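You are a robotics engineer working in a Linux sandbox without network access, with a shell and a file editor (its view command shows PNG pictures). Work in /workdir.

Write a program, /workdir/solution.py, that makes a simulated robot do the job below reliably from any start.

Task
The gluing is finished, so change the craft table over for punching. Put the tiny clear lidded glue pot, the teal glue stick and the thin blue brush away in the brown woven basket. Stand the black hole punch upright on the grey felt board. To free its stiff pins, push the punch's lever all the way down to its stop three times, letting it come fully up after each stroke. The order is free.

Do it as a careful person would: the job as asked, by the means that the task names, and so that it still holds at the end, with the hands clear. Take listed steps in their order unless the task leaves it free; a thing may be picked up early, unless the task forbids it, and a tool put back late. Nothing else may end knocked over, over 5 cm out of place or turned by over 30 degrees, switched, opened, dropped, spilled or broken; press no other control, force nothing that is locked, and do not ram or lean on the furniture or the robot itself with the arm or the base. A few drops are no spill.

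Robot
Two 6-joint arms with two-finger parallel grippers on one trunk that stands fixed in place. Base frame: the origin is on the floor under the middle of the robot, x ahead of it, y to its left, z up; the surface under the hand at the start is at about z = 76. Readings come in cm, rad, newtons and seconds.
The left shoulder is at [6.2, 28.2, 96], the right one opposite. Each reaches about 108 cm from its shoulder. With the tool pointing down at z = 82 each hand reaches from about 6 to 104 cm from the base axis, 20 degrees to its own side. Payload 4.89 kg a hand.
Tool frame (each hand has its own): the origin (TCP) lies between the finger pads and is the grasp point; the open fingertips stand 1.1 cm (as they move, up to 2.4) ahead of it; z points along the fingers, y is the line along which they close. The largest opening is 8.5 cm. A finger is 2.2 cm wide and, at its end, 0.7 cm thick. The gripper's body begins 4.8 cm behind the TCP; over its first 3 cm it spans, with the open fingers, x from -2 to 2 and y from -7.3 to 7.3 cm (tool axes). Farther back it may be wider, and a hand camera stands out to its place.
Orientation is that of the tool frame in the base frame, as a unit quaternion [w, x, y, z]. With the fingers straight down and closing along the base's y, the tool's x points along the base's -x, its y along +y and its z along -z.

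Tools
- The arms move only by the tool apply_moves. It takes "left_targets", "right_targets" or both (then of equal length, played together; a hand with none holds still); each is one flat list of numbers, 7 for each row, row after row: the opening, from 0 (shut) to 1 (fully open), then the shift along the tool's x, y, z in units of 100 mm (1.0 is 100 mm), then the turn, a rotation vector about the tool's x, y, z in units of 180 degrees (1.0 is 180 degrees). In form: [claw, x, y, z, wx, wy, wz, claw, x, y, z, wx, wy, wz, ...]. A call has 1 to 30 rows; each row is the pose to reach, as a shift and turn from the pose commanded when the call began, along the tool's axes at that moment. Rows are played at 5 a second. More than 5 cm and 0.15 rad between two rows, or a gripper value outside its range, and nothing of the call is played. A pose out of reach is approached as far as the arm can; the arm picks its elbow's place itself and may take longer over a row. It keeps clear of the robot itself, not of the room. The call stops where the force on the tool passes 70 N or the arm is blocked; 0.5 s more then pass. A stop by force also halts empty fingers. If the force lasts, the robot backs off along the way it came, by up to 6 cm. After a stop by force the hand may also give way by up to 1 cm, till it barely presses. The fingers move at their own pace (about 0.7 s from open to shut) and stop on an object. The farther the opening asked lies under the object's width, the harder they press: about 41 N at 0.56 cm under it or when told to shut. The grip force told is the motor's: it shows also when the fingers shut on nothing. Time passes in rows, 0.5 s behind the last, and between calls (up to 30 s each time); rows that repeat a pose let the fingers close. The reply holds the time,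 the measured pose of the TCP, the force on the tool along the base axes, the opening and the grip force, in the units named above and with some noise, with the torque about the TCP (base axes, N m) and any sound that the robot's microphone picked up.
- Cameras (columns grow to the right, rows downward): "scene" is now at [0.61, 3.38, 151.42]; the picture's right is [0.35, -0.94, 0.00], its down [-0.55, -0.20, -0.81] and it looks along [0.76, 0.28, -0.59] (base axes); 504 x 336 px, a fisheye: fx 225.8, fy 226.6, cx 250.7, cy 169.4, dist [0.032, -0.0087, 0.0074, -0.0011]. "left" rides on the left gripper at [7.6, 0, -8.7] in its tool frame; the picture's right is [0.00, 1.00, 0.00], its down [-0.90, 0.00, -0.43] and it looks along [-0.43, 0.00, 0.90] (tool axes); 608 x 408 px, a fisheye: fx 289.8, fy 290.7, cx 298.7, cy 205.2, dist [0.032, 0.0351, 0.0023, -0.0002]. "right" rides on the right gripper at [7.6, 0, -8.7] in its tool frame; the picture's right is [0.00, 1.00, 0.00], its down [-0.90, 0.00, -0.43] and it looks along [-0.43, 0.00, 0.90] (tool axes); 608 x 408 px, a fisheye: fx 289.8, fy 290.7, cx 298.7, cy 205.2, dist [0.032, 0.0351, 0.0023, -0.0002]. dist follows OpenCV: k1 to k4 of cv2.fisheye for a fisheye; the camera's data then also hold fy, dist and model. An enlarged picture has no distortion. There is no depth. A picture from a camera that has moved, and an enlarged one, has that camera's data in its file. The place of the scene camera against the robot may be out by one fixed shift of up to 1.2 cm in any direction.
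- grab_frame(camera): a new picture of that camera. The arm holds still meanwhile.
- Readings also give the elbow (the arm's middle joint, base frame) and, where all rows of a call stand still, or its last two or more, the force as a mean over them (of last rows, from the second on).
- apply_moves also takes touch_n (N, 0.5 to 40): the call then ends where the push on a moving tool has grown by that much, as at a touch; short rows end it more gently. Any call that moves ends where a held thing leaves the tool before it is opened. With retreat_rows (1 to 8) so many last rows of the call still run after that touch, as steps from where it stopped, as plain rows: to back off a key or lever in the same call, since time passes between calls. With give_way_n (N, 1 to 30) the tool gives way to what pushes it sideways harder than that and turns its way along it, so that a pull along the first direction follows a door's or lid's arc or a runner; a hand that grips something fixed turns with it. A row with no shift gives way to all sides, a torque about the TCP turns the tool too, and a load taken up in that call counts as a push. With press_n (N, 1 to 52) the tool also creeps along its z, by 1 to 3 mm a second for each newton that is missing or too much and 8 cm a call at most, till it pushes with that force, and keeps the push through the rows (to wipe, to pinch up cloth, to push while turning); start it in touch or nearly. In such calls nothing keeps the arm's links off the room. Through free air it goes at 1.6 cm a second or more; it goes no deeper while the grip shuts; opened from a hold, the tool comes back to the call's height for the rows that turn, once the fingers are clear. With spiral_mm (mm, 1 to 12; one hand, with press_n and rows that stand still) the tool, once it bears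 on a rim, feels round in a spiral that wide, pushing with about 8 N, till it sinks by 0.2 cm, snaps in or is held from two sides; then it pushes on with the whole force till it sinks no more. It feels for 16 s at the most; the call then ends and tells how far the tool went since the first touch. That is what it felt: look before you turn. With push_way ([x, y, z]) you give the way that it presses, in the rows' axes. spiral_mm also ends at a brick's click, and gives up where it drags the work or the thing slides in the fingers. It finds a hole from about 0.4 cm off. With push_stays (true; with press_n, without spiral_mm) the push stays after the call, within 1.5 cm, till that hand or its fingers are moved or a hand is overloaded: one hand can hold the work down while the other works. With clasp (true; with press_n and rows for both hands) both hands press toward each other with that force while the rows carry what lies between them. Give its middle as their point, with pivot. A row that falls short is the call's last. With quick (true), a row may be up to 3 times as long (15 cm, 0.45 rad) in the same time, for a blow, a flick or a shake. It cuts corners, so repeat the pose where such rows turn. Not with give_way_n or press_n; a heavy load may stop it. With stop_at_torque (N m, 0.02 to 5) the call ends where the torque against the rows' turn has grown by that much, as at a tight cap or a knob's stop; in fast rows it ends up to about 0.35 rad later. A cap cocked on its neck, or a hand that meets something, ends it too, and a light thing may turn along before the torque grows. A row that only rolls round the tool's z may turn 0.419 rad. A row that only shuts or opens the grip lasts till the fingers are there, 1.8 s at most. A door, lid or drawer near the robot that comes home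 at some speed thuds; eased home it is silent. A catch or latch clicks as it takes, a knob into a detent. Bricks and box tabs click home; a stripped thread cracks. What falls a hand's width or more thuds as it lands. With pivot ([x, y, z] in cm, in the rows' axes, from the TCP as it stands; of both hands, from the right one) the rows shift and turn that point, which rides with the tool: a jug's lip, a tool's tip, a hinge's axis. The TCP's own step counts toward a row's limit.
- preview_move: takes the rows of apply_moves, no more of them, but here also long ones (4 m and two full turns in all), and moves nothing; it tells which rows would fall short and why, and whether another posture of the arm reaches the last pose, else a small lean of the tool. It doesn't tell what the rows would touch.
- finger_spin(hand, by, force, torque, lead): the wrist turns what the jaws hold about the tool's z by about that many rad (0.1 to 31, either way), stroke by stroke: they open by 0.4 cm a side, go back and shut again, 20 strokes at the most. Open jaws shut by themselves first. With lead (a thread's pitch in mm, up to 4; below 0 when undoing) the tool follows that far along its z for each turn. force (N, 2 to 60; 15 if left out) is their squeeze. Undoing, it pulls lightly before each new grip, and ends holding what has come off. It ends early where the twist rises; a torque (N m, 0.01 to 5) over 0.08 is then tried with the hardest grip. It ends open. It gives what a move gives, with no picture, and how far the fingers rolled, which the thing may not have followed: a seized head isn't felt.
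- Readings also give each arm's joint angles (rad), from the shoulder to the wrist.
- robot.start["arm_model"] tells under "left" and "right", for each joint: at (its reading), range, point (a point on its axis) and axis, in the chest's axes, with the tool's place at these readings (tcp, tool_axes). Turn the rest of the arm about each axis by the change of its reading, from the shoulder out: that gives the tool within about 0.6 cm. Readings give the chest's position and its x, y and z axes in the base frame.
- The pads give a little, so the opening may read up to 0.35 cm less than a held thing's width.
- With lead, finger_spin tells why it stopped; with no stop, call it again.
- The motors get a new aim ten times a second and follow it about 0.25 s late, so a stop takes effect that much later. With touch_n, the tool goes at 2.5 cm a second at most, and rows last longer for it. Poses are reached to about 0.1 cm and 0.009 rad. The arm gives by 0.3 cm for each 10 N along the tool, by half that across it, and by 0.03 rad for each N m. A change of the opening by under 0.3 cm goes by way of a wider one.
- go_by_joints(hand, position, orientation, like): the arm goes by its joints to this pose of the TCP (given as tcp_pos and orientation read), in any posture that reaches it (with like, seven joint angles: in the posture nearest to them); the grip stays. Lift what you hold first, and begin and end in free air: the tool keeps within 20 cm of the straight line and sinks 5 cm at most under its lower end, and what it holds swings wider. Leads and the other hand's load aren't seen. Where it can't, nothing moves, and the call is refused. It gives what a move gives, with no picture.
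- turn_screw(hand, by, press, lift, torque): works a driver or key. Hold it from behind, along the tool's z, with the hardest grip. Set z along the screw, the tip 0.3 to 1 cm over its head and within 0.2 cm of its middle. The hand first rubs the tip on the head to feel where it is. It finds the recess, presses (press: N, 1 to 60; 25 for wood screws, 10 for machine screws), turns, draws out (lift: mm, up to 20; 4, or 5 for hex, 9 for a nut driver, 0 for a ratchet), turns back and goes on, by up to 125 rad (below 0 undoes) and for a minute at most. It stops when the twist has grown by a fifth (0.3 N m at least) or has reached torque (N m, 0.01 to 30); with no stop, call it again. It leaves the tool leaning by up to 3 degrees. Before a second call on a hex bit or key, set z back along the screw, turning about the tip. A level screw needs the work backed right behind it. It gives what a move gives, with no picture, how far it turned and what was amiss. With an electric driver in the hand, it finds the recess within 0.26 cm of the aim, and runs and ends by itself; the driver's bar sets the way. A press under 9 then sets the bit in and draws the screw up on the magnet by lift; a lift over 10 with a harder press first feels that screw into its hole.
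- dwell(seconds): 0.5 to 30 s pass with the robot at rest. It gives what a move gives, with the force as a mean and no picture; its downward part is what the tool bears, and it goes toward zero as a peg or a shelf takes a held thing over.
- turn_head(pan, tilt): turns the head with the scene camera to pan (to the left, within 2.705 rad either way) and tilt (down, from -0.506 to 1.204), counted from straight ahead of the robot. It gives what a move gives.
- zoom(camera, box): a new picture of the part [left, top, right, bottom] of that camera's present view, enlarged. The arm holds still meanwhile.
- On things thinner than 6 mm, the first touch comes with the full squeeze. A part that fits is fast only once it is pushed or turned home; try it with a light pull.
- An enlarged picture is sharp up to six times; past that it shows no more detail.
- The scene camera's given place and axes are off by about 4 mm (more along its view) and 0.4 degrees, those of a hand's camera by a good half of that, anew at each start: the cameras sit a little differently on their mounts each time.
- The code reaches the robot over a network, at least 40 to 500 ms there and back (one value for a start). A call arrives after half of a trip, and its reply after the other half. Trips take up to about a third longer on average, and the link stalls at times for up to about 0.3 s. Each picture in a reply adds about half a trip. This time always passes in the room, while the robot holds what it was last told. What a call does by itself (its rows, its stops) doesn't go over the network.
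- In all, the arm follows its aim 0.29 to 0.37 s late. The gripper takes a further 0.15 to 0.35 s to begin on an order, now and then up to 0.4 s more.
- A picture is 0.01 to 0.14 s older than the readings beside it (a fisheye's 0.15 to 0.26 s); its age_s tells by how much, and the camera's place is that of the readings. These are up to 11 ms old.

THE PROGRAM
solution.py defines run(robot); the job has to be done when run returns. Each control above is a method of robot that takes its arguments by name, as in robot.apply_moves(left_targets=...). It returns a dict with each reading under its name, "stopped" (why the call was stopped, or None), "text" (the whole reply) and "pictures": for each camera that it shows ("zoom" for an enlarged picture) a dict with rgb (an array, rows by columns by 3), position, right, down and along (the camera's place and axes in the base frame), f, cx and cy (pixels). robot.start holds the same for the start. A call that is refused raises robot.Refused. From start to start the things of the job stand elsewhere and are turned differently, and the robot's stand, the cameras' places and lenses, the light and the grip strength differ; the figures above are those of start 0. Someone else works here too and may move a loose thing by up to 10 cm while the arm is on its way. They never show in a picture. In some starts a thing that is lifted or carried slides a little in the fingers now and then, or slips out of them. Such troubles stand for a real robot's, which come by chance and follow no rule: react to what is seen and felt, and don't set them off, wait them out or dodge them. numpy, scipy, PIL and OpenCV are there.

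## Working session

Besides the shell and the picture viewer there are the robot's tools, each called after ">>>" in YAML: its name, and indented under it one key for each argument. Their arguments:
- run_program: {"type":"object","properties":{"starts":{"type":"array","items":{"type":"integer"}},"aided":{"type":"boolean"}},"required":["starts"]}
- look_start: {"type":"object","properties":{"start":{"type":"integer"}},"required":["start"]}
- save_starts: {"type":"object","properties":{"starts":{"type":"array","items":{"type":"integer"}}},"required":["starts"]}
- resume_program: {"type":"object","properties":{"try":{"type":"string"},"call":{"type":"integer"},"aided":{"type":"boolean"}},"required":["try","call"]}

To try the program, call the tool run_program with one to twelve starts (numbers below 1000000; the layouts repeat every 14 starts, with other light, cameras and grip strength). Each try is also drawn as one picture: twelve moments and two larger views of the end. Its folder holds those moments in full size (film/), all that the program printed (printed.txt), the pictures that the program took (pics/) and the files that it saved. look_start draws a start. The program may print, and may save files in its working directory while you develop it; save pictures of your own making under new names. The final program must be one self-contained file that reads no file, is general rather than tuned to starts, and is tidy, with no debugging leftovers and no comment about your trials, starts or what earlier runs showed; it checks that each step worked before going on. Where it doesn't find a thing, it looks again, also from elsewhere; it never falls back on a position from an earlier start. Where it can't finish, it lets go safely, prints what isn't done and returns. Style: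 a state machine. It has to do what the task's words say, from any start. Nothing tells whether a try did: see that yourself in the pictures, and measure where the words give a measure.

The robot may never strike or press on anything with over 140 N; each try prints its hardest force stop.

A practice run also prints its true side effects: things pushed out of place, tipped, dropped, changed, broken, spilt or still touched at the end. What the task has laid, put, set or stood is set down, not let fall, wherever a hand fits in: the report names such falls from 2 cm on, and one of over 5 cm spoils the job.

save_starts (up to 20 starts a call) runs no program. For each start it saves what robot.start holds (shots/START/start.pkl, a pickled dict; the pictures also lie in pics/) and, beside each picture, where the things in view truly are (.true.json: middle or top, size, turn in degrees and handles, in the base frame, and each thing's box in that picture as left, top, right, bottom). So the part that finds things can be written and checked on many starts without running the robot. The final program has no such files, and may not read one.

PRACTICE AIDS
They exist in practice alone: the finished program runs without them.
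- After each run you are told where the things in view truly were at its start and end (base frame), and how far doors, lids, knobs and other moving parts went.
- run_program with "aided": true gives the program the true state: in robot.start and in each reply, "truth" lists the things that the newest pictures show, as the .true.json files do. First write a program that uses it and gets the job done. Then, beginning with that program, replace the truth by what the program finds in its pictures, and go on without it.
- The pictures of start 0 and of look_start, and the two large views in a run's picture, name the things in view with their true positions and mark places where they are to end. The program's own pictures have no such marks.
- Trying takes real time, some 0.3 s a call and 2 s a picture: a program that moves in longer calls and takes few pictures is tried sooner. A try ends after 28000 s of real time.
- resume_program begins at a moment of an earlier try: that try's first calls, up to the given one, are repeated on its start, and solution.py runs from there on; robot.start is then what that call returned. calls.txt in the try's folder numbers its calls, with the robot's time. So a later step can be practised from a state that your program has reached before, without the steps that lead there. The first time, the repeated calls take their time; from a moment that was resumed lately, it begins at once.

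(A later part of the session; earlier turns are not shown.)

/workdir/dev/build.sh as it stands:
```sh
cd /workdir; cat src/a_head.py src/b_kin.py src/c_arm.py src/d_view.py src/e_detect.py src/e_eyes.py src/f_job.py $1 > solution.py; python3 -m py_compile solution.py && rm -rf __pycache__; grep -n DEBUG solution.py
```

>>> run_program:
  starts: [0,1,2,4]
  aided: true

```text
start 0: the program ran to its end; ended at 164 s after 119 calls; force stops 0; side effects: glue stick was dropped, not set down; glue stick was let fall 15 cm into its place; picture: runs/027_start0/film.png
truly, at the start (base frame, cm): glue stick middle [63.4, 17.2, 80.8], turned 177.0 degrees; woven basket middle [49.6, 31.1, 83.3], turned -3.0 degrees; glue pot middle [84.1, 29.2, 77.2], turned -178.0 degrees; glue brush middle [78.3, 9.6, 76.6], turned 32.0 degrees; hole punch middle [59.5, -32.6, 77.9], turned -99.0 degrees; felt ironing board top [49.0, -4.0, 77.2], turned -90.0 degrees; hole punch lever middle [58.5, -32.4, 81.8], turned to -0.0 degrees (shut 0.0, open 16.0); basket handle middle [49.8, 38.3, 88.6], turned to 97.0 degrees (shut -97.0, open 97.0); felt ironing board middle [49.0, -4.0, 76.6], turned -90.0 degrees; paper towel middle [72.4, -9.6, 76.7], its own corners [[78.7, -2.5, 77.3], [65.4, -3.4, 76.2], [66.3, -16.8, 76.2], [79.0, -15.8, 79.2]], 98% lying open
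truly, at the end (base frame, cm): glue stick middle [49.3, 31.4, 78.0], turned 107.0 degrees; woven basket middle [49.6, 31.1, 83.3], turned -3.0 degrees; glue pot middle [52.7, 29.8, 77.7], turned 178.0 degrees; glue brush middle [50.8, 32.5, 83.0], turned 67.0 degrees; hole punch middle [59.5, -32.6, 77.9], turned -99.0 degrees; felt ironing board top [49.0, -4.0, 77.2], turned -90.0 degrees; hole punch lever middle [58.5, -32.4, 81.8], turned to -0.0 degrees (shut 0.0, open 16.0); basket handle middle [49.8, 38.3, 88.6], turned to 97.0 degrees (shut -97.0, open 97.0); glue pot lid middle [52.6, 29.8, 78.8], turned to -0.0 degrees (shut 0.0, open 150.0)
truly, parts that move: hole punch lever turns from 0 (shut) to 16 (open) degrees: -0 at the start, -0 to -0 on the way, -0 at the end; basket handle turns from -97 (shut) to 97 (open) degrees: 97 at the start, 97 to 97 on the way, 97 at the end; glue pot lid turns from 0 (shut) to 150 (open) degrees: -0 at the start, -0 to 0.3 on the way, -0 at the end
glue stick: dropped by the test
Not done: glue stick (it fell into the basket instead of being set down)

start 1: the program ran to its end; ended at 172 s after 130 calls; force stops 0; side effects: glue pot was dropped, not set down; glue pot was let fall 17 cm into its place; picture: runs/027_start1/film.png
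truly, at the start (base frame, cm): glue stick middle [64.4, 2.1, 80.8], turned -117.0 degrees; woven basket middle [44.4, 28.7, 83.3], turned 97.0 degrees; glue pot middle [84.1, 29.2, 77.2], turned -178.0 degrees; glue brush middle [78.4, 9.5, 76.6], turned 32.0 degrees; hole punch middle [38.8, -45.9, 77.9], turned 107.0 degrees; felt ironing board top [49.0, -4.0, 77.2], turned -90.0 degrees; hole punch lever middle [39.8, -45.6, 81.8], turned to -0.0 degrees (shut 0.0, open 16.0); basket handle middle [37.3, 27.6, 88.6], turned to 97.0 degrees (shut -97.0, open 97.0); felt ironing board middle [49.0, -4.0, 76.6], turned -90.0 degrees
truly, at the end (base frame, cm): glue stick middle [42.7, 28.6, 81.5], turned -117.0 degrees; woven basket middle [44.4, 28.7, 83.3], turned 97.0 degrees; glue pot middle [46.6, 28.5, 77.7], turned -175.0 degrees; glue brush middle [45.5, 30.5, 82.5], turned 80.0 degrees; hole punch middle [38.8, -45.9, 77.9], turned 107.0 degrees; felt ironing board top [49.0, -4.0, 77.2], turned -90.0 degrees; hole punch lever middle [39.8, -45.6, 81.8], turned to -0.0 degrees (shut 0.0, open 16.0); basket handle middle [37.3, 27.6, 88.6], turned to 97.0 degrees (shut -97.0, open 97.0); glue pot lid middle [46.6, 28.4, 78.8], turned to -0.0 degrees (shut 0.0, open 150.0)
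truly, parts that move: hole punch lever turns from 0 (shut) to 16 (open) degrees: -0 at the start, -0 to -0 on the way, -0 at the end; basket handle turns from -97 (shut) to 97 (open) degrees: 97 at the start, 97 to 97 on the way, 97 at the end; glue pot lid turns from 0 (shut) to 150 (open) degrees: -0 at the start, -0 to -0 on the way, -0 at the end
glue pot: dropped by the test
Not done: glue pot (it fell into the basket instead of being set down)

start 2: the program ran to its end; ended at 198 s after 120 calls; force stops 0; side effects: glue stick was dropped, not set down; glue stick was let fall 18 cm into its place; picture: runs/027_start2/film.png
truly, at the start (base frame, cm): glue stick middle [74.2, 10.0, 80.8], turned 42.0 degrees; woven basket middle [62.6, 30.9, 83.3], turned 47.0 degrees; glue pot middle [94.1, 24.2, 77.2], turned -178.0 degrees; glue brush middle [88.3, 4.5, 76.6], turned 32.0 degrees; hole punch middle [56.0, -51.6, 77.9], turned 80.0 degrees; felt ironing board top [59.0, -9.0, 77.2], turned -90.0 degrees; hole punch lever middle [57.0, -51.8, 81.8], turned to -0.0 degrees (shut 0.0, open 16.0); basket handle middle [57.2, 35.7, 88.6], turned to 97.0 degrees (shut -97.0, open 97.0)
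truly, at the end (base frame, cm): glue stick middle [62.6, 31.8, 78.0], turned -88.0 degrees; woven basket middle [62.6, 30.9, 83.3], turned 47.0 degrees; glue pot middle [63.6, 35.1, 78.1], turned 152.0 degrees; glue brush middle [63.7, 31.0, 82.8], turned 26.0 degrees; hole punch middle [56.0, -51.6, 77.9], turned 80.0 degrees; felt ironing board top [59.0, -9.0, 77.2], turned -90.0 degrees; hole punch lever middle [57.0, -51.8, 81.8], turned to -0.0 degrees (shut 0.0, open 16.0); basket handle middle [57.2, 35.7, 88.6], turned to 97.0 degrees (shut -97.0, open 97.0); glue pot lid middle [63.4, 36.0, 78.7], turned to -0.0 degrees (shut 0.0, open 150.0)
truly, parts that move: hole punch lever turns from 0 (shut) to 16 (open) degrees: -0 at the start, -0 to -0 on the way, -0 at the end; basket handle turns from -97 (shut) to 97 (open) degrees: 97 at the start, 97 to 97 on the way, 97 at the end; glue pot lid turns from 0 (shut) to 150 (open) degrees: -0 at the start, -0 to -0 on the way, -0 at the end
glue stick: dropped by the test
Not done: glue stick (it fell into the basket instead of being set down)

start 4: the program ran to its end; ended at 208 s after 127 calls; force stops 0; side effects: glue stick was dropped, not set down; glue stick was let fall 16 cm into its place; picture: runs/027_start4/film.png
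truly, at the start (base frame, cm): glue stick middle [68.1, 0.0, 80.8], turned 143.0 degrees; woven basket middle [63.2, 32.8, 83.3], turned 1.0 degrees; glue pot middle [89.1, 29.2, 77.2], turned -178.0 degrees; glue brush middle [83.4, 9.5, 76.6], turned 32.0 degrees; hole punch middle [49.7, -51.4, 77.9], turned 69.0 degrees; felt ironing board top [54.0, -4.0, 77.2], turned -90.0 degrees; hole punch lever middle [50.6, -51.8, 81.8], turned to -0.0 degrees (shut 0.0, open 16.0); basket handle middle [62.8, 40.0, 88.6], turned to 97.0 degrees (shut -97.0, open 97.0)
truly, at the end (base frame, cm): glue stick middle [63.2, 32.7, 77.9], turned -150.0 degrees; woven basket middle [63.2, 32.8, 83.3], turned 1.0 degrees; glue pot middle [66.1, 32.4, 77.8], turned -167.0 degrees; glue brush middle [65.2, 33.0, 83.0], turned 32.0 degrees; hole punch middle [49.7, -51.4, 77.9], turned 69.0 degrees; felt ironing board top [54.0, -4.0, 77.2], turned -90.0 degrees; hole punch lever middle [50.6, -51.8, 81.8], turned to -0.0 degrees (shut 0.0, open 16.0); basket handle middle [62.8, 40.0, 88.6], turned to 97.0 degrees (shut -97.0, open 97.0); glue pot lid middle [66.1, 32.4, 78.9], turned to 0.0 degrees (shut 0.0, open 150.0)
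truly, parts that move: hole punch lever turns from 0 (shut) to 16 (open) degrees: -0 at the start, -0 to -0 on the way, -0 at the end; basket handle turns from -97 (shut) to 97 (open) degrees: 97 at the start, 97 to 97 on the way, 97 at the end; glue pot lid turns from 0 (shut) to 150 (open) degrees: -0 at the start, -0 to -0 on the way, 0 at the end
glue stick: dropped by the test
Not done: glue stick (it fell into the basket instead of being set down)
```

```bash
cd /workdir && sh dev/build.sh; cp -r src /tmp/src_028; awk 'length>120' solution.py; grep -n "open(\|json\|truth\|pickle" solution.py; grep -n "#" solution.py | grep -v -- "-----" | cut -c1-150; wc -l solution.py; md5sum solution.py
```

```text
20:CRUISE = TABLE + 17.5            # whatever travels above this height clears all things
25:                        (10.4, 14.3)])   # (radius, height) along the inside
29:STICK_CAP_PROFILE = ((-1.75, 1.0), (1.7, 1.0), (2.05, 0.65), (2.15, 0.1))   # (along the cap, share of the radius)
33:LEVER_PINCH = (3.9, 6.9)         # (ahead of the punch's middle, above its foot)
45:BARE_STRIP_MIDDLE, BARE_STRIP_REACH = (1.0, -38.0), (9.0, 13.0)   # from the board's middle; to either side
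48:# A lying thing is gripped at one of these distances from an end, and leant against the basket's wall in
49:# one of these ways: (incline, how far its foot stands beyond the basket's middle).  The best come first.
112:# A pose is [x, y, z, yaw, pitch, roll].  With all angles 0 the fingers point down and the
113:# camera is on the robot's side; positive pitch swings the fingers toward the camera's side.
116:FOOT_RADIUS = 27.0               # of the robot's dark stand on the floor
314:        self.load = None        # spheres round the held thing, in the tool's frame
600:# Each spot_ function searches half_span round near, on a surface at near's height, and returns
601:# its sightings, the likeliest first.
780:        likeness = punch_likeness(colour, 0.11 if near[2] > TABLE else 0.22)   # shadows are darker on the felt
856:# Overlapping parts of the table that together cover each hand's reach.
917:        if PUNCH in self.known:          # glare weakens the outline, so a fit that was expected counts for more
1064:        # The end on the camera's side will point up in the basket; the grip is near that end.
1210:        self.way_out = []        # where the hand has to go before it may rise
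1212:        self.was_set_down = {}   # for each small thing that has been lifted: whether the hand set it in the basket
1268:    # ---- the three small things
1284:        except Trouble:          # the basket's handle stands out on one side only
1370:    # ---- the punch
1445:    # ---- the strokes
1512:    # ---- trouble
1522:        # A second try with the same grip takes turns with a new grip.
1545 solution.py
897b322cbe4535a42f3808a91f256113  solution.py
```

>>> run_program:
  starts: [14000,14001,14002,14003,14004,14005,14006,14007,14008,14009,14010,14011]

```text
start 14000: the program ran to its end; ended at 355 s after 219 calls; force stops 0; side effects: none; picture: runs/028_start14000/film.png
truly, at the start (base frame, cm): glue stick middle [63.4, 17.2, 80.8], turned 177.0 degrees; woven basket middle [49.6, 31.1, 83.3], turned -3.0 degrees; glue pot middle [84.1, 29.2, 77.2], turned -178.0 degrees; glue brush middle [78.3, 9.6, 76.6], turned 32.0 degrees; hole punch middle [59.5, -32.6, 77.9], turned -99.0 degrees; felt ironing board top [49.0, -4.0, 77.2], turned -90.0 degrees; hole punch lever middle [58.5, -32.4, 81.8], turned to -0.0 degrees (shut 0.0, open 16.0); basket handle middle [49.8, 38.3, 88.6], turned to 97.0 degrees (shut -97.0, open 97.0)
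truly, at the end (base frame, cm): glue stick middle [47.9, 31.0, 81.5], turned -174.0 degrees; woven basket middle [49.6, 31.1, 83.3], turned -3.0 degrees; glue pot middle [52.1, 30.8, 77.7], turned -162.0 degrees; glue brush middle [51.3, 32.1, 83.0], turned 74.0 degrees; hole punch middle [50.4, -3.7, 79.1], turned -68.0 degrees; felt ironing board top [49.2, -3.9, 77.2], turned -90.0 degrees; hole punch lever middle [49.4, -4.1, 83.0], turned to -0.0 degrees (shut 0.0, open 16.0); basket handle middle [49.8, 38.3, 88.6], turned to 97.0 degrees (shut -97.0, open 97.0); glue pot lid middle [52.0, 30.8, 78.8], turned to -0.0 degrees (shut 0.0, open 150.0)
truly, parts that move: hole punch lever turns from 0 (shut) to 16 (open) degrees: -0 at the start, -0 to 16 on the way, -0 at the end; basket handle turns from -97 (shut) to 97 (open) degrees: 97 at the start, 97 to 97 on the way, 97 at the end; glue pot lid turns from 0 (shut) to 150 (open) degrees: -0 at the start, -0 to 0.3 on the way, -0 at the end
All done.

start 14001: the program ran to its end; ended at 362 s after 264 calls; force stops 0; side effects: none; picture: runs/028_start14001/film.png
truly, at the start (base frame, cm): glue stick middle [64.4, 2.1, 80.8], turned -117.0 degrees; woven basket middle [44.4, 28.7, 83.3], turned 97.0 degrees; glue pot middle [84.1, 29.2, 77.2], turned -178.0 degrees; glue brush middle [78.4, 9.5, 76.6], turned 32.0 degrees; hole punch middle [38.8, -45.9, 77.9], turned 107.0 degrees; felt ironing board top [49.0, -4.0, 77.2], turned -90.0 degrees; hole punch lever middle [39.8, -45.6, 81.8], turned to -0.0 degrees (shut 0.0, open 16.0); basket handle middle [37.3, 27.6, 88.6], turned to 97.0 degrees (shut -97.0, open 97.0); felt ironing board middle [49.0, -4.0, 76.6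], turned -90.0 degrees
truly, at the end (base frame, cm): glue stick middle [42.7, 28.7, 81.5], turned -127.0 degrees; woven basket middle [44.4, 28.7, 83.3], turned 97.0 degrees; glue pot middle [46.9, 28.6, 77.7], turned -165.0 degrees; glue brush middle [45.4, 30.4, 83.0], turned 81.0 degrees; hole punch middle [48.3, -4.2, 79.1], turned 76.0 degrees; felt ironing board top [48.9, -3.9, 77.2], turned -90.0 degrees; hole punch lever middle [49.3, -4.5, 83.0], turned to -0.0 degrees (shut 0.0, open 16.0); basket handle middle [37.3, 27.6, 88.6], turned to 97.0 degrees (shut -97.0, open 97.0); glue pot lid middle [46.8, 28.5, 78.8], turned to -0.0 degrees (shut 0.0, open 150.0)
truly, parts that move: hole punch lever turns from 0 (shut) to 16 (open) degrees: -0 at the start, -0 to 16 on the way, -0 at the end; basket handle turns from -97 (shut) to 97 (open) degrees: 97 at the start, 97 to 97 on the way, 97 at the end; glue pot lid turns from 0 (shut) to 150 (open) degrees: -0 at the start, -0 to 0.1 on the way, -0 at the end
glue stick: the fingers are empty
All done.

start 14002: the program ran to its end; ended at 329 s after 223 calls; force stops 0; side effects: none; picture: runs/028_start14002/film.png
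truly, at the start (base frame, cm): glue stick middle [74.2, 10.0, 80.8], turned 42.0 degrees; woven basket middle [62.6, 30.9, 83.3], turned 47.0 degrees; glue pot middle [94.1, 24.2, 77.2], turned -178.0 degrees; glue brush middle [88.3, 4.5, 76.6], turned 32.0 degrees; hole punch middle [56.0, -51.6, 77.9], turned 80.0 degrees; felt ironing board top [59.0, -9.0, 77.2], turned -90.0 degrees; hole punch lever middle [57.0, -51.8, 81.8], turned to -0.0 degrees (shut 0.0, open 16.0); basket handle middle [57.2, 35.7, 88.6], turned to 97.0 degrees (shut -97.0, open 97.0); felt ironing board middle [59.0, -9.0, 76.6], turned -90.0 degrees
truly, at the end (base frame, cm): glue stick middle [60.9, 30.7, 81.5], turned 42.0 degrees; woven basket middle [62.6, 30.9, 83.3], turned 47.0 degrees; glue pot middle [65.3, 30.7, 77.7], turned -165.0 degrees; glue brush middle [63.4, 32.0, 83.0], turned 80.0 degrees; hole punch middle [58.6, -8.9, 79.1], turned 68.0 degrees; felt ironing board top [58.9, -8.9, 77.2], turned -90.0 degrees; hole punch lever middle [59.6, -9.3, 83.0], turned to -0.0 degrees (shut 0.0, open 16.0); basket handle middle [57.2, 35.7, 88.6], turned to 97.0 degrees (shut -97.0, open 97.0)
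truly, parts that move: hole punch lever turns from 0 (shut) to 16 (open) degrees: -0 at the start, -0 to 16 on the way, -0 at the end; basket handle turns from -97 (shut) to 97 (open) degrees: 97 at the start, 97 to 97 on the way, 97 at the end; glue pot lid turns from 0 (shut) to 150 (open) degrees: -0 at the start, -0 to -0 on the way, -0 at the end
All done.

start 14003: the program ran to its end; ended at 344 s after 227 calls; force stops 0; side effects: none; picture: runs/028_start14003/film.png
truly, at the start (base frame, cm): glue stick middle [64.0, -0.8, 80.8], turned -175.0 degrees; woven basket middle [55.2, 27.5, 83.3], turned -4.0 degrees; glue pot middle [84.1, 24.2, 77.2], turned -178.0 degrees; glue brush middle [78.3, 4.5, 76.6], turned 32.0 degrees; hole punch middle [49.4, -59.9, 77.9], turned 157.0 degrees; felt ironing board top [49.0, -9.0, 77.2], turned -90.0 degrees; hole punch lever middle [49.8, -59.0, 81.8], turned to -0.0 degrees (shut 0.0, open 16.0); basket handle middle [55.5, 34.7, 88.6], turned to 97.0 degrees (shut -97.0, open 97.0); felt ironing board middle [49.0, -9.0, 76.6], turned -90.0 degrees
truly, at the end (base frame, cm): glue stick middle [53.6, 27.4, 81.5], turned -175.0 degrees; woven basket middle [55.2, 27.5, 83.3], turned -4.0 degrees; glue pot middle [57.7, 27.4, 77.7], turned -178.0 degrees; glue brush middle [57.0, 28.4, 83.0], turned 73.0 degrees; hole punch middle [49.0, -9.8, 79.1], turned 112.0 degrees; felt ironing board top [48.9, -9.1, 77.2], turned -90.0 degrees; hole punch lever middle [49.9, -9.4, 83.0], turned to -0.0 degrees (shut 0.0, open 16.0); basket handle middle [55.5, 34.7, 88.6], turned to 97.0 degrees (shut -97.0, open 97.0); glue pot lid middle [57.6, 27.4, 78.8], turned to -0.0 degrees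 (shut 0.0, open 150.0)
truly, parts that move: hole punch lever turns from 0 (shut) to 16 (open) degrees: -0 at the start, -0 to 16 on the way, -0 at the end; basket handle turns from -97 (shut) to 97 (open) degrees: 97 at the start, 97 to 97 on the way, 97 at the end; glue pot lid turns from 0 (shut) to 150 (open) degrees: -0 at the start, -0 to -0 on the way, -0 at the end; card box flap turns from -90 (shut) to 20 (open) degrees: 9 at the start, 9 to 9 on the way, 9 at the end; tuck tab turns from -112 (shut) to 20 (open) degrees: -6 at the start, -6 to -6 on the way, -6 at the end
All done.

start 14004: the program ran to its end; ended at 455 s after 300 calls; force stops 0; side effects: none; picture: runs/028_start14004/film.png
truly, at the start (base frame, cm): glue stick middle [68.1, 0.0, 80.8], turned 143.0 degrees; woven basket middle [63.2, 32.8, 83.3], turned 1.0 degrees; glue pot middle [89.1, 29.2, 77.2], turned -178.0 degrees; glue brush middle [83.4, 9.5, 76.6], turned 32.0 degrees; hole punch middle [49.7, -51.4, 77.9], turned 69.0 degrees; felt ironing board top [54.0, -4.0, 77.2], turned -90.0 degrees; hole punch lever middle [50.6, -51.8, 81.8], turned to -0.0 degrees (shut 0.0, open 16.0); basket handle middle [62.8, 40.0, 88.6], turned to 97.0 degrees (shut -97.0, open 97.0); felt ironing board middle [54.0, -4.0, 76.6], turned -90.0 degrees
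truly, at the end (base frame, cm): glue stick middle [61.5, 32.5, 81.5], turned 155.0 degrees; woven basket middle [63.2, 32.7, 83.3], turned 1.0 degrees; glue pot middle [65.7, 32.4, 77.7], turned -179.0 degrees; glue brush middle [63.5, 34.2, 83.0], turned 98.0 degrees; hole punch middle [54.3, -3.9, 79.1], turned 69.0 degrees; felt ironing board top [53.9, -3.9, 77.2], turned -90.0 degrees; hole punch lever middle [55.3, -4.3, 83.0], turned to -0.0 degrees (shut 0.0, open 16.0); basket handle middle [62.9, 39.9, 88.6], turned to 97.0 degrees (shut -97.0, open 97.0); glue pot lid middle [65.7, 32.4, 78.8], turned to -0.0 degrees (shut 0.0, open 150.0)
truly, parts that move: hole punch lever turns from 0 (shut) to 16 (open) degrees: -0 at the start, -0 to 16 on the way, -0 at the end; basket handle turns from -97 (shut) to 97 (open) degrees: 97 at the start, 97 to 97 on the way, 97 at the end; glue pot lid turns from 0 (shut) to 150 (open) degrees: -0 at the start, -0 to -0 on the way, -0 at the end
hole punch: it may have been moved
hole punch: the right hand touched something on its way
All done.

start 14005: the program ran to its end; ended at 342 s after 228 calls; force stops 0; side effects: none; picture: runs/028_start14005/film.png
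truly, at the start (base frame, cm): glue stick middle [67.3, 13.6, 80.8], turned -70.0 degrees; woven basket middle [52.8, 40.6, 83.3], turned 140.0 degrees; glue pot middle [89.1, 34.2, 77.2], turned -178.0 degrees; glue brush middle [83.4, 14.5, 76.6], turned 32.0 degrees; hole punch middle [47.1, -46.0, 77.9], turned -145.0 degrees; felt ironing board top [54.0, 1.0, 77.2], turned -90.0 degrees; hole punch lever middle [46.5, -45.2, 81.8], turned to -0.0 degrees (shut 0.0, open 16.0); basket handle middle [48.3, 34.9, 88.6], turned to 97.0 degrees (shut -97.0, open 97.0)
truly, at the end (base frame, cm): glue stick middle [51.2, 40.1, 81.5], turned -71.0 degrees; woven basket middle [52.9, 40.6, 83.3], turned 139.0 degrees; glue pot middle [55.3, 40.1, 77.7], turned -175.0 degrees; glue brush middle [52.9, 41.9, 82.9], turned 98.0 degrees; hole punch middle [55.4, 1.1, 79.1], turned -100.0 degrees; felt ironing board top [54.2, 1.0, 77.2], turned -90.0 degrees; hole punch lever middle [54.4, 1.3, 83.0], turned to -0.0 degrees (shut 0.0, open 16.0); basket handle middle [48.3, 35.0, 88.6], turned to 97.0 degrees (shut -97.0, open 97.0)
truly, parts that move: hole punch lever turns from 0 (shut) to 16 (open) degrees: -0 at the start, -0 to 16 on the way, -0 at the end; basket handle turns from -97 (shut) to 97 (open) degrees: 97 at the start, 97 to 97 on the way, 97 at the end; glue pot lid turns from 0 (shut) to 150 (open) degrees: -0 at the start, -0 to -0 on the way, -0 at the end
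All done.

start 14006: the program ran to its end; ended at 317 s after 218 calls; force stops 0; side effects: none; picture: runs/028_start14006/film.png
truly, at the start (base frame, cm): glue stick middle [47.2, 15.5, 80.8], turned -114.0 degrees; woven basket middle [57.0, 30.0, 83.3], turned 180.0 degrees; glue pot middle [89.1, 29.2, 77.2], turned -178.0 degrees; glue brush middle [83.4, 9.5, 76.6], turned 32.0 degrees; hole punch middle [59.2, -41.5, 77.9], turned 131.0 degrees; felt ironing board top [54.0, -4.0, 77.2], turned -90.0 degrees; hole punch lever middle [60.0, -40.8, 81.8], turned to -0.0 degrees (shut 0.0, open 16.0); basket handle middle [57.2, 22.8, 88.6], turned to 97.0 degrees (shut -97.0, open 97.0)
truly, at the end (base frame, cm): glue stick middle [54.6, 30.0, 81.5], turned -159.0 degrees; woven basket middle [57.0, 29.9, 83.3], turned 180.0 degrees; glue pot middle [59.5, 30.0, 77.7], turned -178.0 degrees; glue brush middle [58.3, 31.1, 83.0], turned 76.0 degrees; hole punch middle [53.8, -3.9, 79.1], turned 57.0 degrees; felt ironing board top [53.9, -3.9, 77.2], turned -90.0 degrees; hole punch lever middle [54.7, -4.4, 83.0], turned to -0.0 degrees (shut 0.0, open 16.0); basket handle middle [57.2, 22.7, 88.6], turned to 97.0 degrees (shut -97.0, open 97.0)
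truly, parts that move: hole punch lever turns from 0 (shut) to 16 (open) degrees: -0 at the start, -0 to 16 on the way, -0 at the end; basket handle turns from -97 (shut) to 97 (open) degrees: 97 at the start, 97 to 97 on the way, 97 at the end; glue pot lid turns from 0 (shut) to 150 (open) degrees: -0 at the start, -0 to -0 on the way, -0 at the end
All done.

start 14007: the program ran to its end; ended at 325 s after 236 calls; force stops 0; side effects: none; picture: runs/028_start14007/film.png
truly, at the start (base frame, cm): glue stick middle [73.8, 26.1, 80.8], turned -177.0 degrees; woven basket middle [56.0, 33.0, 83.3], turned -18.0 degrees; glue pot middle [89.1, 29.2, 77.2], turned -178.0 degrees; glue brush middle [83.3, 9.6, 76.6], turned 32.0 degrees; hole punch middle [46.1, -28.2, 77.9], turned -158.0 degrees; felt ironing board top [54.0, -4.0, 77.2], turned -90.0 degrees; hole punch lever middle [45.7, -27.2, 81.8], turned to -0.0 degrees (shut 0.0, open 16.0); basket handle middle [58.1, 39.9, 88.6], turned to 97.0 degrees (shut -97.0, open 97.0); felt ironing board middle [54.0, -4.0, 76.6], turned -90.0 degrees
truly, at the end (base frame, cm): glue stick middle [53.6, 33.1, 81.5], turned -178.0 degrees; woven basket middle [56.0, 33.0, 83.3], turned -19.0 degrees; glue pot middle [58.4, 33.1, 77.7], turned -179.0 degrees; glue brush middle [56.5, 34.6, 83.0], turned 98.0 degrees; hole punch middle [54.1, -3.6, 79.1], turned 83.0 degrees; felt ironing board top [53.9, -3.9, 77.2], turned -90.0 degrees; hole punch lever middle [55.1, -3.8, 83.0], turned to -0.0 degrees (shut 0.0, open 16.0); basket handle middle [58.2, 39.9, 88.6], turned to 97.0 degrees (shut -97.0, open 97.0)
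truly, parts that move: hole punch lever turns from 0 (shut) to 16 (open) degrees: -0 at the start, -0 to 16 on the way, -0 at the end; basket handle turns from -97 (shut) to 97 (open) degrees: 97 at the start, 97 to 97 on the way, 97 at the end; glue pot lid turns from 0 (shut) to 150 (open) degrees: -0 at the start, -0 to -0 on the way, -0 at the end
All done.

start 14008: the program ran to its end; ended at 378 s after 257 calls; force stops 0; side effects: none; picture: runs/028_start14008/film.png
truly, at the start (base frame, cm): glue stick middle [70.9, 2.6, 80.8], turned -54.0 degrees; woven basket middle [54.3, 21.0, 83.3], turned 85.0 degrees; glue pot middle [89.1, 24.2, 77.2], turned -178.0 degrees; glue brush middle [83.3, 4.6, 76.6], turned 32.0 degrees; hole punch middle [55.9, -51.7, 77.9], turned -108.0 degrees; felt ironing board top [54.0, -9.0, 77.2], turned -90.0 degrees; hole punch lever middle [54.9, -51.4, 81.8], turned to -0.0 degrees (shut 0.0, open 16.0); basket handle middle [47.1, 21.5, 88.6], turned to 97.0 degrees (shut -97.0, open 97.0)
truly, at the end (base frame, cm): glue stick middle [52.6, 21.5, 81.5], turned -53.0 degrees; woven basket middle [54.3, 21.0, 83.3], turned 85.0 degrees; glue pot middle [56.9, 21.5, 77.7], turned -179.0 degrees; glue brush middle [56.1, 21.7, 83.1], turned 75.0 degrees; hole punch middle [54.7, -9.1, 79.1], turned -78.0 degrees; felt ironing board top [54.2, -8.9, 77.2], turned -90.0 degrees; hole punch lever middle [53.7, -9.3, 83.0], turned to -0.0 degrees (shut 0.0, open 16.0); basket handle middle [47.1, 21.5, 88.6], turned to 97.0 degrees (shut -97.0, open 97.0)
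truly, parts that move: hole punch lever turns from 0 (shut) to 16 (open) degrees: -0 at the start, -0 to 16 on the way, -0 at the end; basket handle turns from -97 (shut) to 97 (open) degrees: 97 at the start, 97 to 97 on the way, 97 at the end; glue pot lid turns from 0 (shut) to 150 (open) degrees: -0 at the start, -0 to -0 on the way, -0 at the end
hole punch: it may have been moved
All done.

start 14009: the program ran to its end; ended at 324 s after 225 calls; force stops 0; side effects: none; picture: runs/028_start14009/film.png
truly, at the start (base frame, cm): glue stick middle [45.5, 10.0, 80.8], turned -72.0 degrees; woven basket middle [42.9, 27.7, 83.3], turned -93.0 degrees; glue pot middle [84.1, 24.2, 77.2], turned -178.0 degrees; glue brush middle [78.3, 4.5, 76.6], turned 32.0 degrees; hole punch middle [43.9, -54.9, 77.9], turned 170.0 degrees; felt ironing board top [49.0, -9.0, 77.2], turned -90.0 degrees; hole punch lever middle [44.1, -53.9, 81.8], turned to -0.0 degrees (shut 0.0, open 16.0); basket handle middle [50.1, 27.6, 88.6], turned to 97.0 degrees (shut -97.0, open 97.0)
truly, at the end (base frame, cm): glue stick middle [41.1, 27.8, 81.5], turned -12.0 degrees; woven basket middle [42.9, 27.7, 83.3], turned -93.0 degrees; glue pot middle [45.3, 27.6, 77.7], turned -178.0 degrees; glue brush middle [44.6, 28.8, 83.0], turned 73.0 degrees; hole punch middle [48.7, -9.7, 79.1], turned 110.0 degrees; felt ironing board top [48.9, -9.0, 77.2], turned -90.0 degrees; hole punch lever middle [49.6, -9.4, 83.0], turned to -0.0 degrees (shut 0.0, open 16.0); basket handle middle [50.1, 27.6, 88.6], turned to 97.0 degrees (shut -97.0, open 97.0); glue pot lid middle [45.3, 27.6, 78.8], turned to -0.0 degrees (shut 0.0, open 150.0)
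truly, parts that move: hole punch lever turns from 0 (shut) to 16 (open) degrees: -0 at the start, -0 to 16 on the way, -0 at the end; basket handle turns from -97 (shut) to 97 (open) degrees: 97 at the start, 97 to 97 on the way, 97 at the end; glue pot lid turns from 0 (shut) to 150 (open) degrees: -0 at the start, -0 to -0 on the way, -0 at the end
All done.

start 14010: the program ran to its end; ended at 375 s after 227 calls; force stops 0; side effects: none; picture: runs/028_start14010/film.png
truly, at the start (base frame, cm): glue stick middle [72.4, 13.2, 80.8], turned 123.0 degrees; woven basket middle [53.2, 22.9, 83.3], turned 37.0 degrees; glue pot middle [89.1, 24.2, 77.2], turned -178.0 degrees; glue brush middle [83.3, 4.6, 76.6], turned 32.0 degrees; hole punch middle [44.5, -39.0, 77.9], turned 119.0 degrees; felt ironing board top [54.0, -9.0, 77.2], turned -90.0 degrees; hole punch lever middle [45.4, -38.5, 81.8], turned to -0.0 degrees (shut 0.0, open 16.0); basket handle middle [48.7, 28.6, 88.6], turned to 97.0 degrees (shut -97.0, open 97.0)
truly, at the end (base frame, cm): glue stick middle [51.5, 22.9, 81.5], turned 123.0 degrees; woven basket middle [53.2, 22.9, 83.3], turned 37.0 degrees; glue pot middle [55.7, 22.9, 77.7], turned -178.0 degrees; glue brush middle [54.8, 24.3, 83.2], turned 77.0 degrees; hole punch middle [54.0, -8.2, 79.1], turned 59.0 degrees; felt ironing board top [53.9, -8.8, 77.2], turned -90.0 degrees; hole punch lever middle [54.9, -8.8, 83.0], turned to -0.0 degrees (shut 0.0, open 16.0); basket handle middle [48.7, 28.6, 88.6], turned to 97.0 degrees (shut -97.0, open 97.0); glue pot lid middle [55.6, 22.9, 78.8], turned to -0.0 degrees (shut 0.0, open 150.0)
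truly, parts that move: hole punch lever turns from 0 (shut) to 16 (open) degrees: -0 at the start, -0 to 16 on the way, -0 at the end; basket handle turns from -97 (shut) to 97 (open) degrees: 97 at the start, 97 to 97 on the way, 97 at the end; glue pot lid turns from 0 (shut) to 150 (open) degrees: -0 at the start, -0 to -0 on the way, -0 at the end
All done.

start 14011: the program ran to its end; ended at 451 s after 303 calls; force stops 0; side effects: none; picture: runs/028_start14011/film.png
truly, at the start (base frame, cm): glue stick middle [67.4, 1.7, 80.8], turned -12.0 degrees; woven basket middle [48.4, 28.3, 83.3], turned -9.0 degrees; glue pot middle [89.1, 29.2, 77.2], turned -178.0 degrees; glue brush middle [83.4, 9.5, 76.6], turned 32.0 degrees; hole punch middle [47.1, -46.6, 77.9], turned -61.0 degrees; felt ironing board top [54.0, -4.0, 77.2], turned -90.0 degrees; hole punch lever middle [46.2, -47.1, 81.8], turned to -0.0 degrees (shut 0.0, open 16.0); basket handle middle [49.3, 35.4, 88.6], turned to 97.0 degrees (shut -97.0, open 97.0); felt ironing board middle [54.0, -4.0, 76.6], turned -90.0 degrees
truly, at the end (base frame, cm): glue stick middle [46.0, 27.9, 81.5], turned 1.0 degrees; woven basket middle [48.5, 28.2, 83.3], turned -10.0 degrees; glue pot middle [50.8, 28.1, 77.7], turned -179.0 degrees; glue brush middle [49.1, 29.6, 82.9], turned 84.0 degrees; hole punch middle [55.0, -3.1, 79.1], turned -1.0 degrees; felt ironing board top [54.1, -3.9, 77.2], turned -90.0 degrees; hole punch lever middle [55.0, -4.2, 83.0], turned to -0.0 degrees (shut 0.0, open 16.0); basket handle middle [49.5, 35.4, 88.6], turned to 97.0 degrees (shut -97.0, open 97.0); glue pot lid middle [50.8, 28.1, 78.8], turned to -0.0 degrees (shut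 0.0, open 150.0)
truly, parts that move: hole punch lever turns from 0 (shut) to 16 (open) degrees: -0 at the start, -0 to 16 on the way, -0 at the end; basket handle turns from -97 (shut) to 97 (open) degrees: 97 at the start, 97 to 97 on the way, 97 at the end; glue pot lid turns from 0 (shut) to 150 (open) degrees: -0 at the start, -0 to -0 on the way, -0 at the end
glue stick: stopped in row 9 (left hand): the held thing left the tool; the commanded pose is now the measured one
lever strokes: the punch may have been moved
All done.
```

View /workdir/runs/028_start14011/film.png

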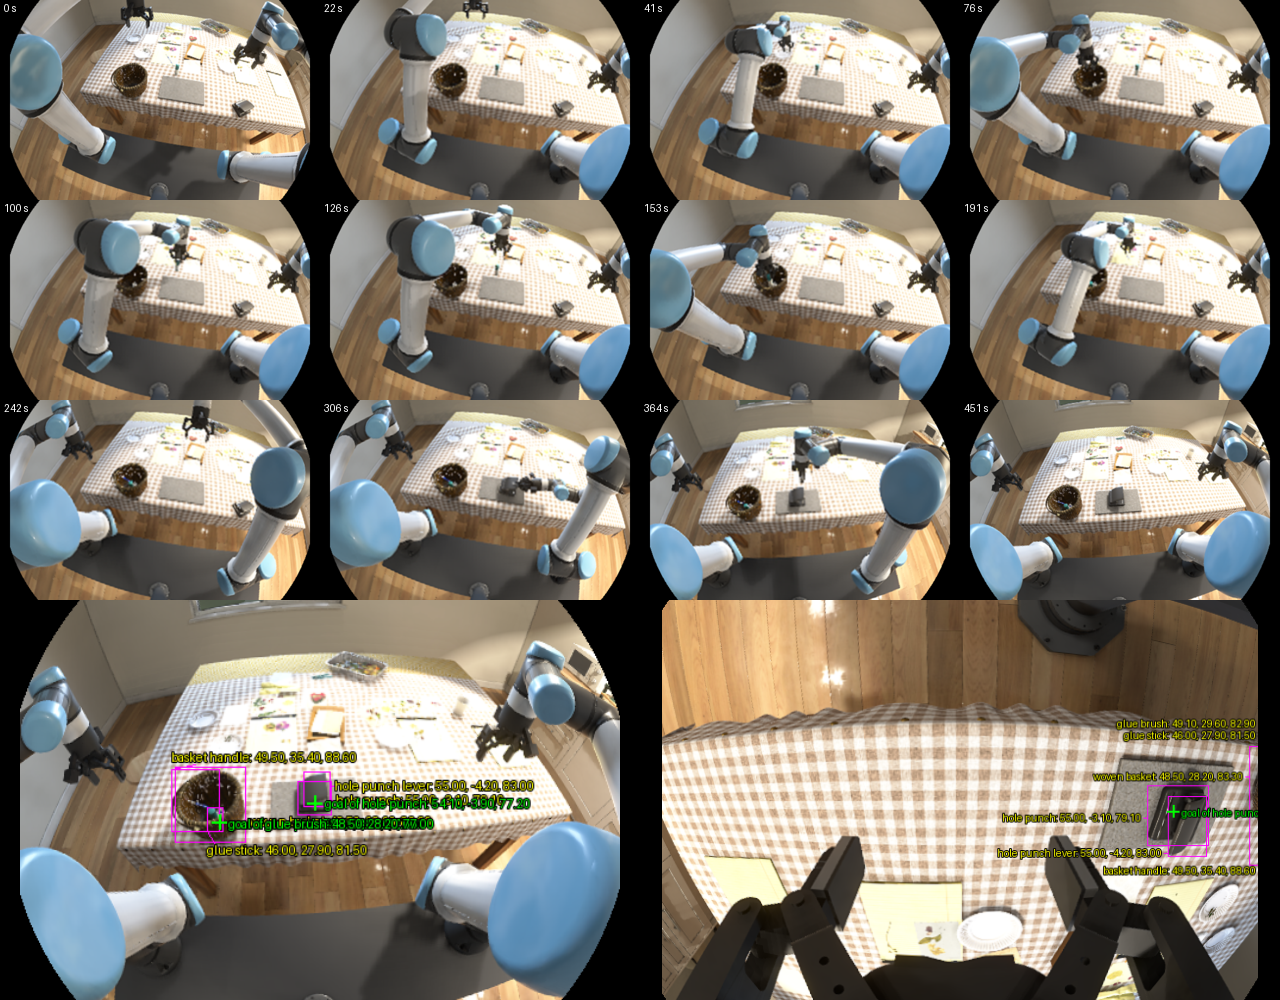

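```bash
cd /workdir && cat runs/028_start14004/printed.txt; awk '$2>200 && $2<330' runs/028_start14004/calls.txt | grep -v preview | awk '{printf "%s:%s:%s ", $1,$2,substr($4,1,5)}'; ls runs/028_start14004/pics | grep png | tr '\n' ' '
```

```text
hole punch: it may have been moved
hole punch: the right hand touched something on its way
All done.
143:200.8:apply 144:200.9:zoom 146:205.7:apply 147:205.8:zoom 149:208.3:apply 150:208.4:zoom 152:212.3:apply 153:212.4:zoom 155:216.6:apply 156:216.8:zoom 158:223.0:apply 160:224.7:apply 162:229.2:apply 164:232.3:apply 165:232.5:zoom 167:234.8:apply 169:239.3:apply 171:244.2:apply 173:247.2:apply 174:249.4:apply 175:249.5:zoom 177:254.9:apply 178:255.0:zoom 180:258.9:apply 181:259.1:zoom 183:263.1:apply 184:263.3:zoom 186:269.6:apply 188:271.4:apply 190:275.9:apply 192:279.0:apply 194:282.9:apply 195:284.9:apply 197:286.9:apply 199:296.1:apply 201:297.9:apply 202:299.7:apply 204:302.3:apply 206:304.4:apply 208:308.2:apply 210:313.3:apply 212:316.2:apply 213:318.5:apply 214:318.6:zoom 216:323.2:apply 217:323.3:zoom 219:327.2:apply 220:327.4:zoom 000_left.png 000_right.png 000_scene.png 005_zoom.png 009_zoom.png 015_zoom.png 021_zoom.png 024_zoom.png 030_zoom.png 036_zoom.png 048_zoom.png 068_zoom.png 072_zoom.png 078_zoom.png 092_zoom.png 112_zoom.png 116_zoom.png 124_zoom.png 137_zoom.png 161_zoom.png 167_zoom.png 170_zoom.png 174_zoom.png 177_zoom.png 180_zoom.png 184_zoom.png 194_zoom.png 205_zoom.png 208_zoom.png 212_zoom.png 215_zoom.png 248_zoom.png 251_zoom.png 254_zoom.png 258_zoom.png 267_zoom.png 278_zoom.png 294_zoom.png 297_zoom.png 300_zoom.png 303_zoom.png 309_zoom.png 338_zoom.png 
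```

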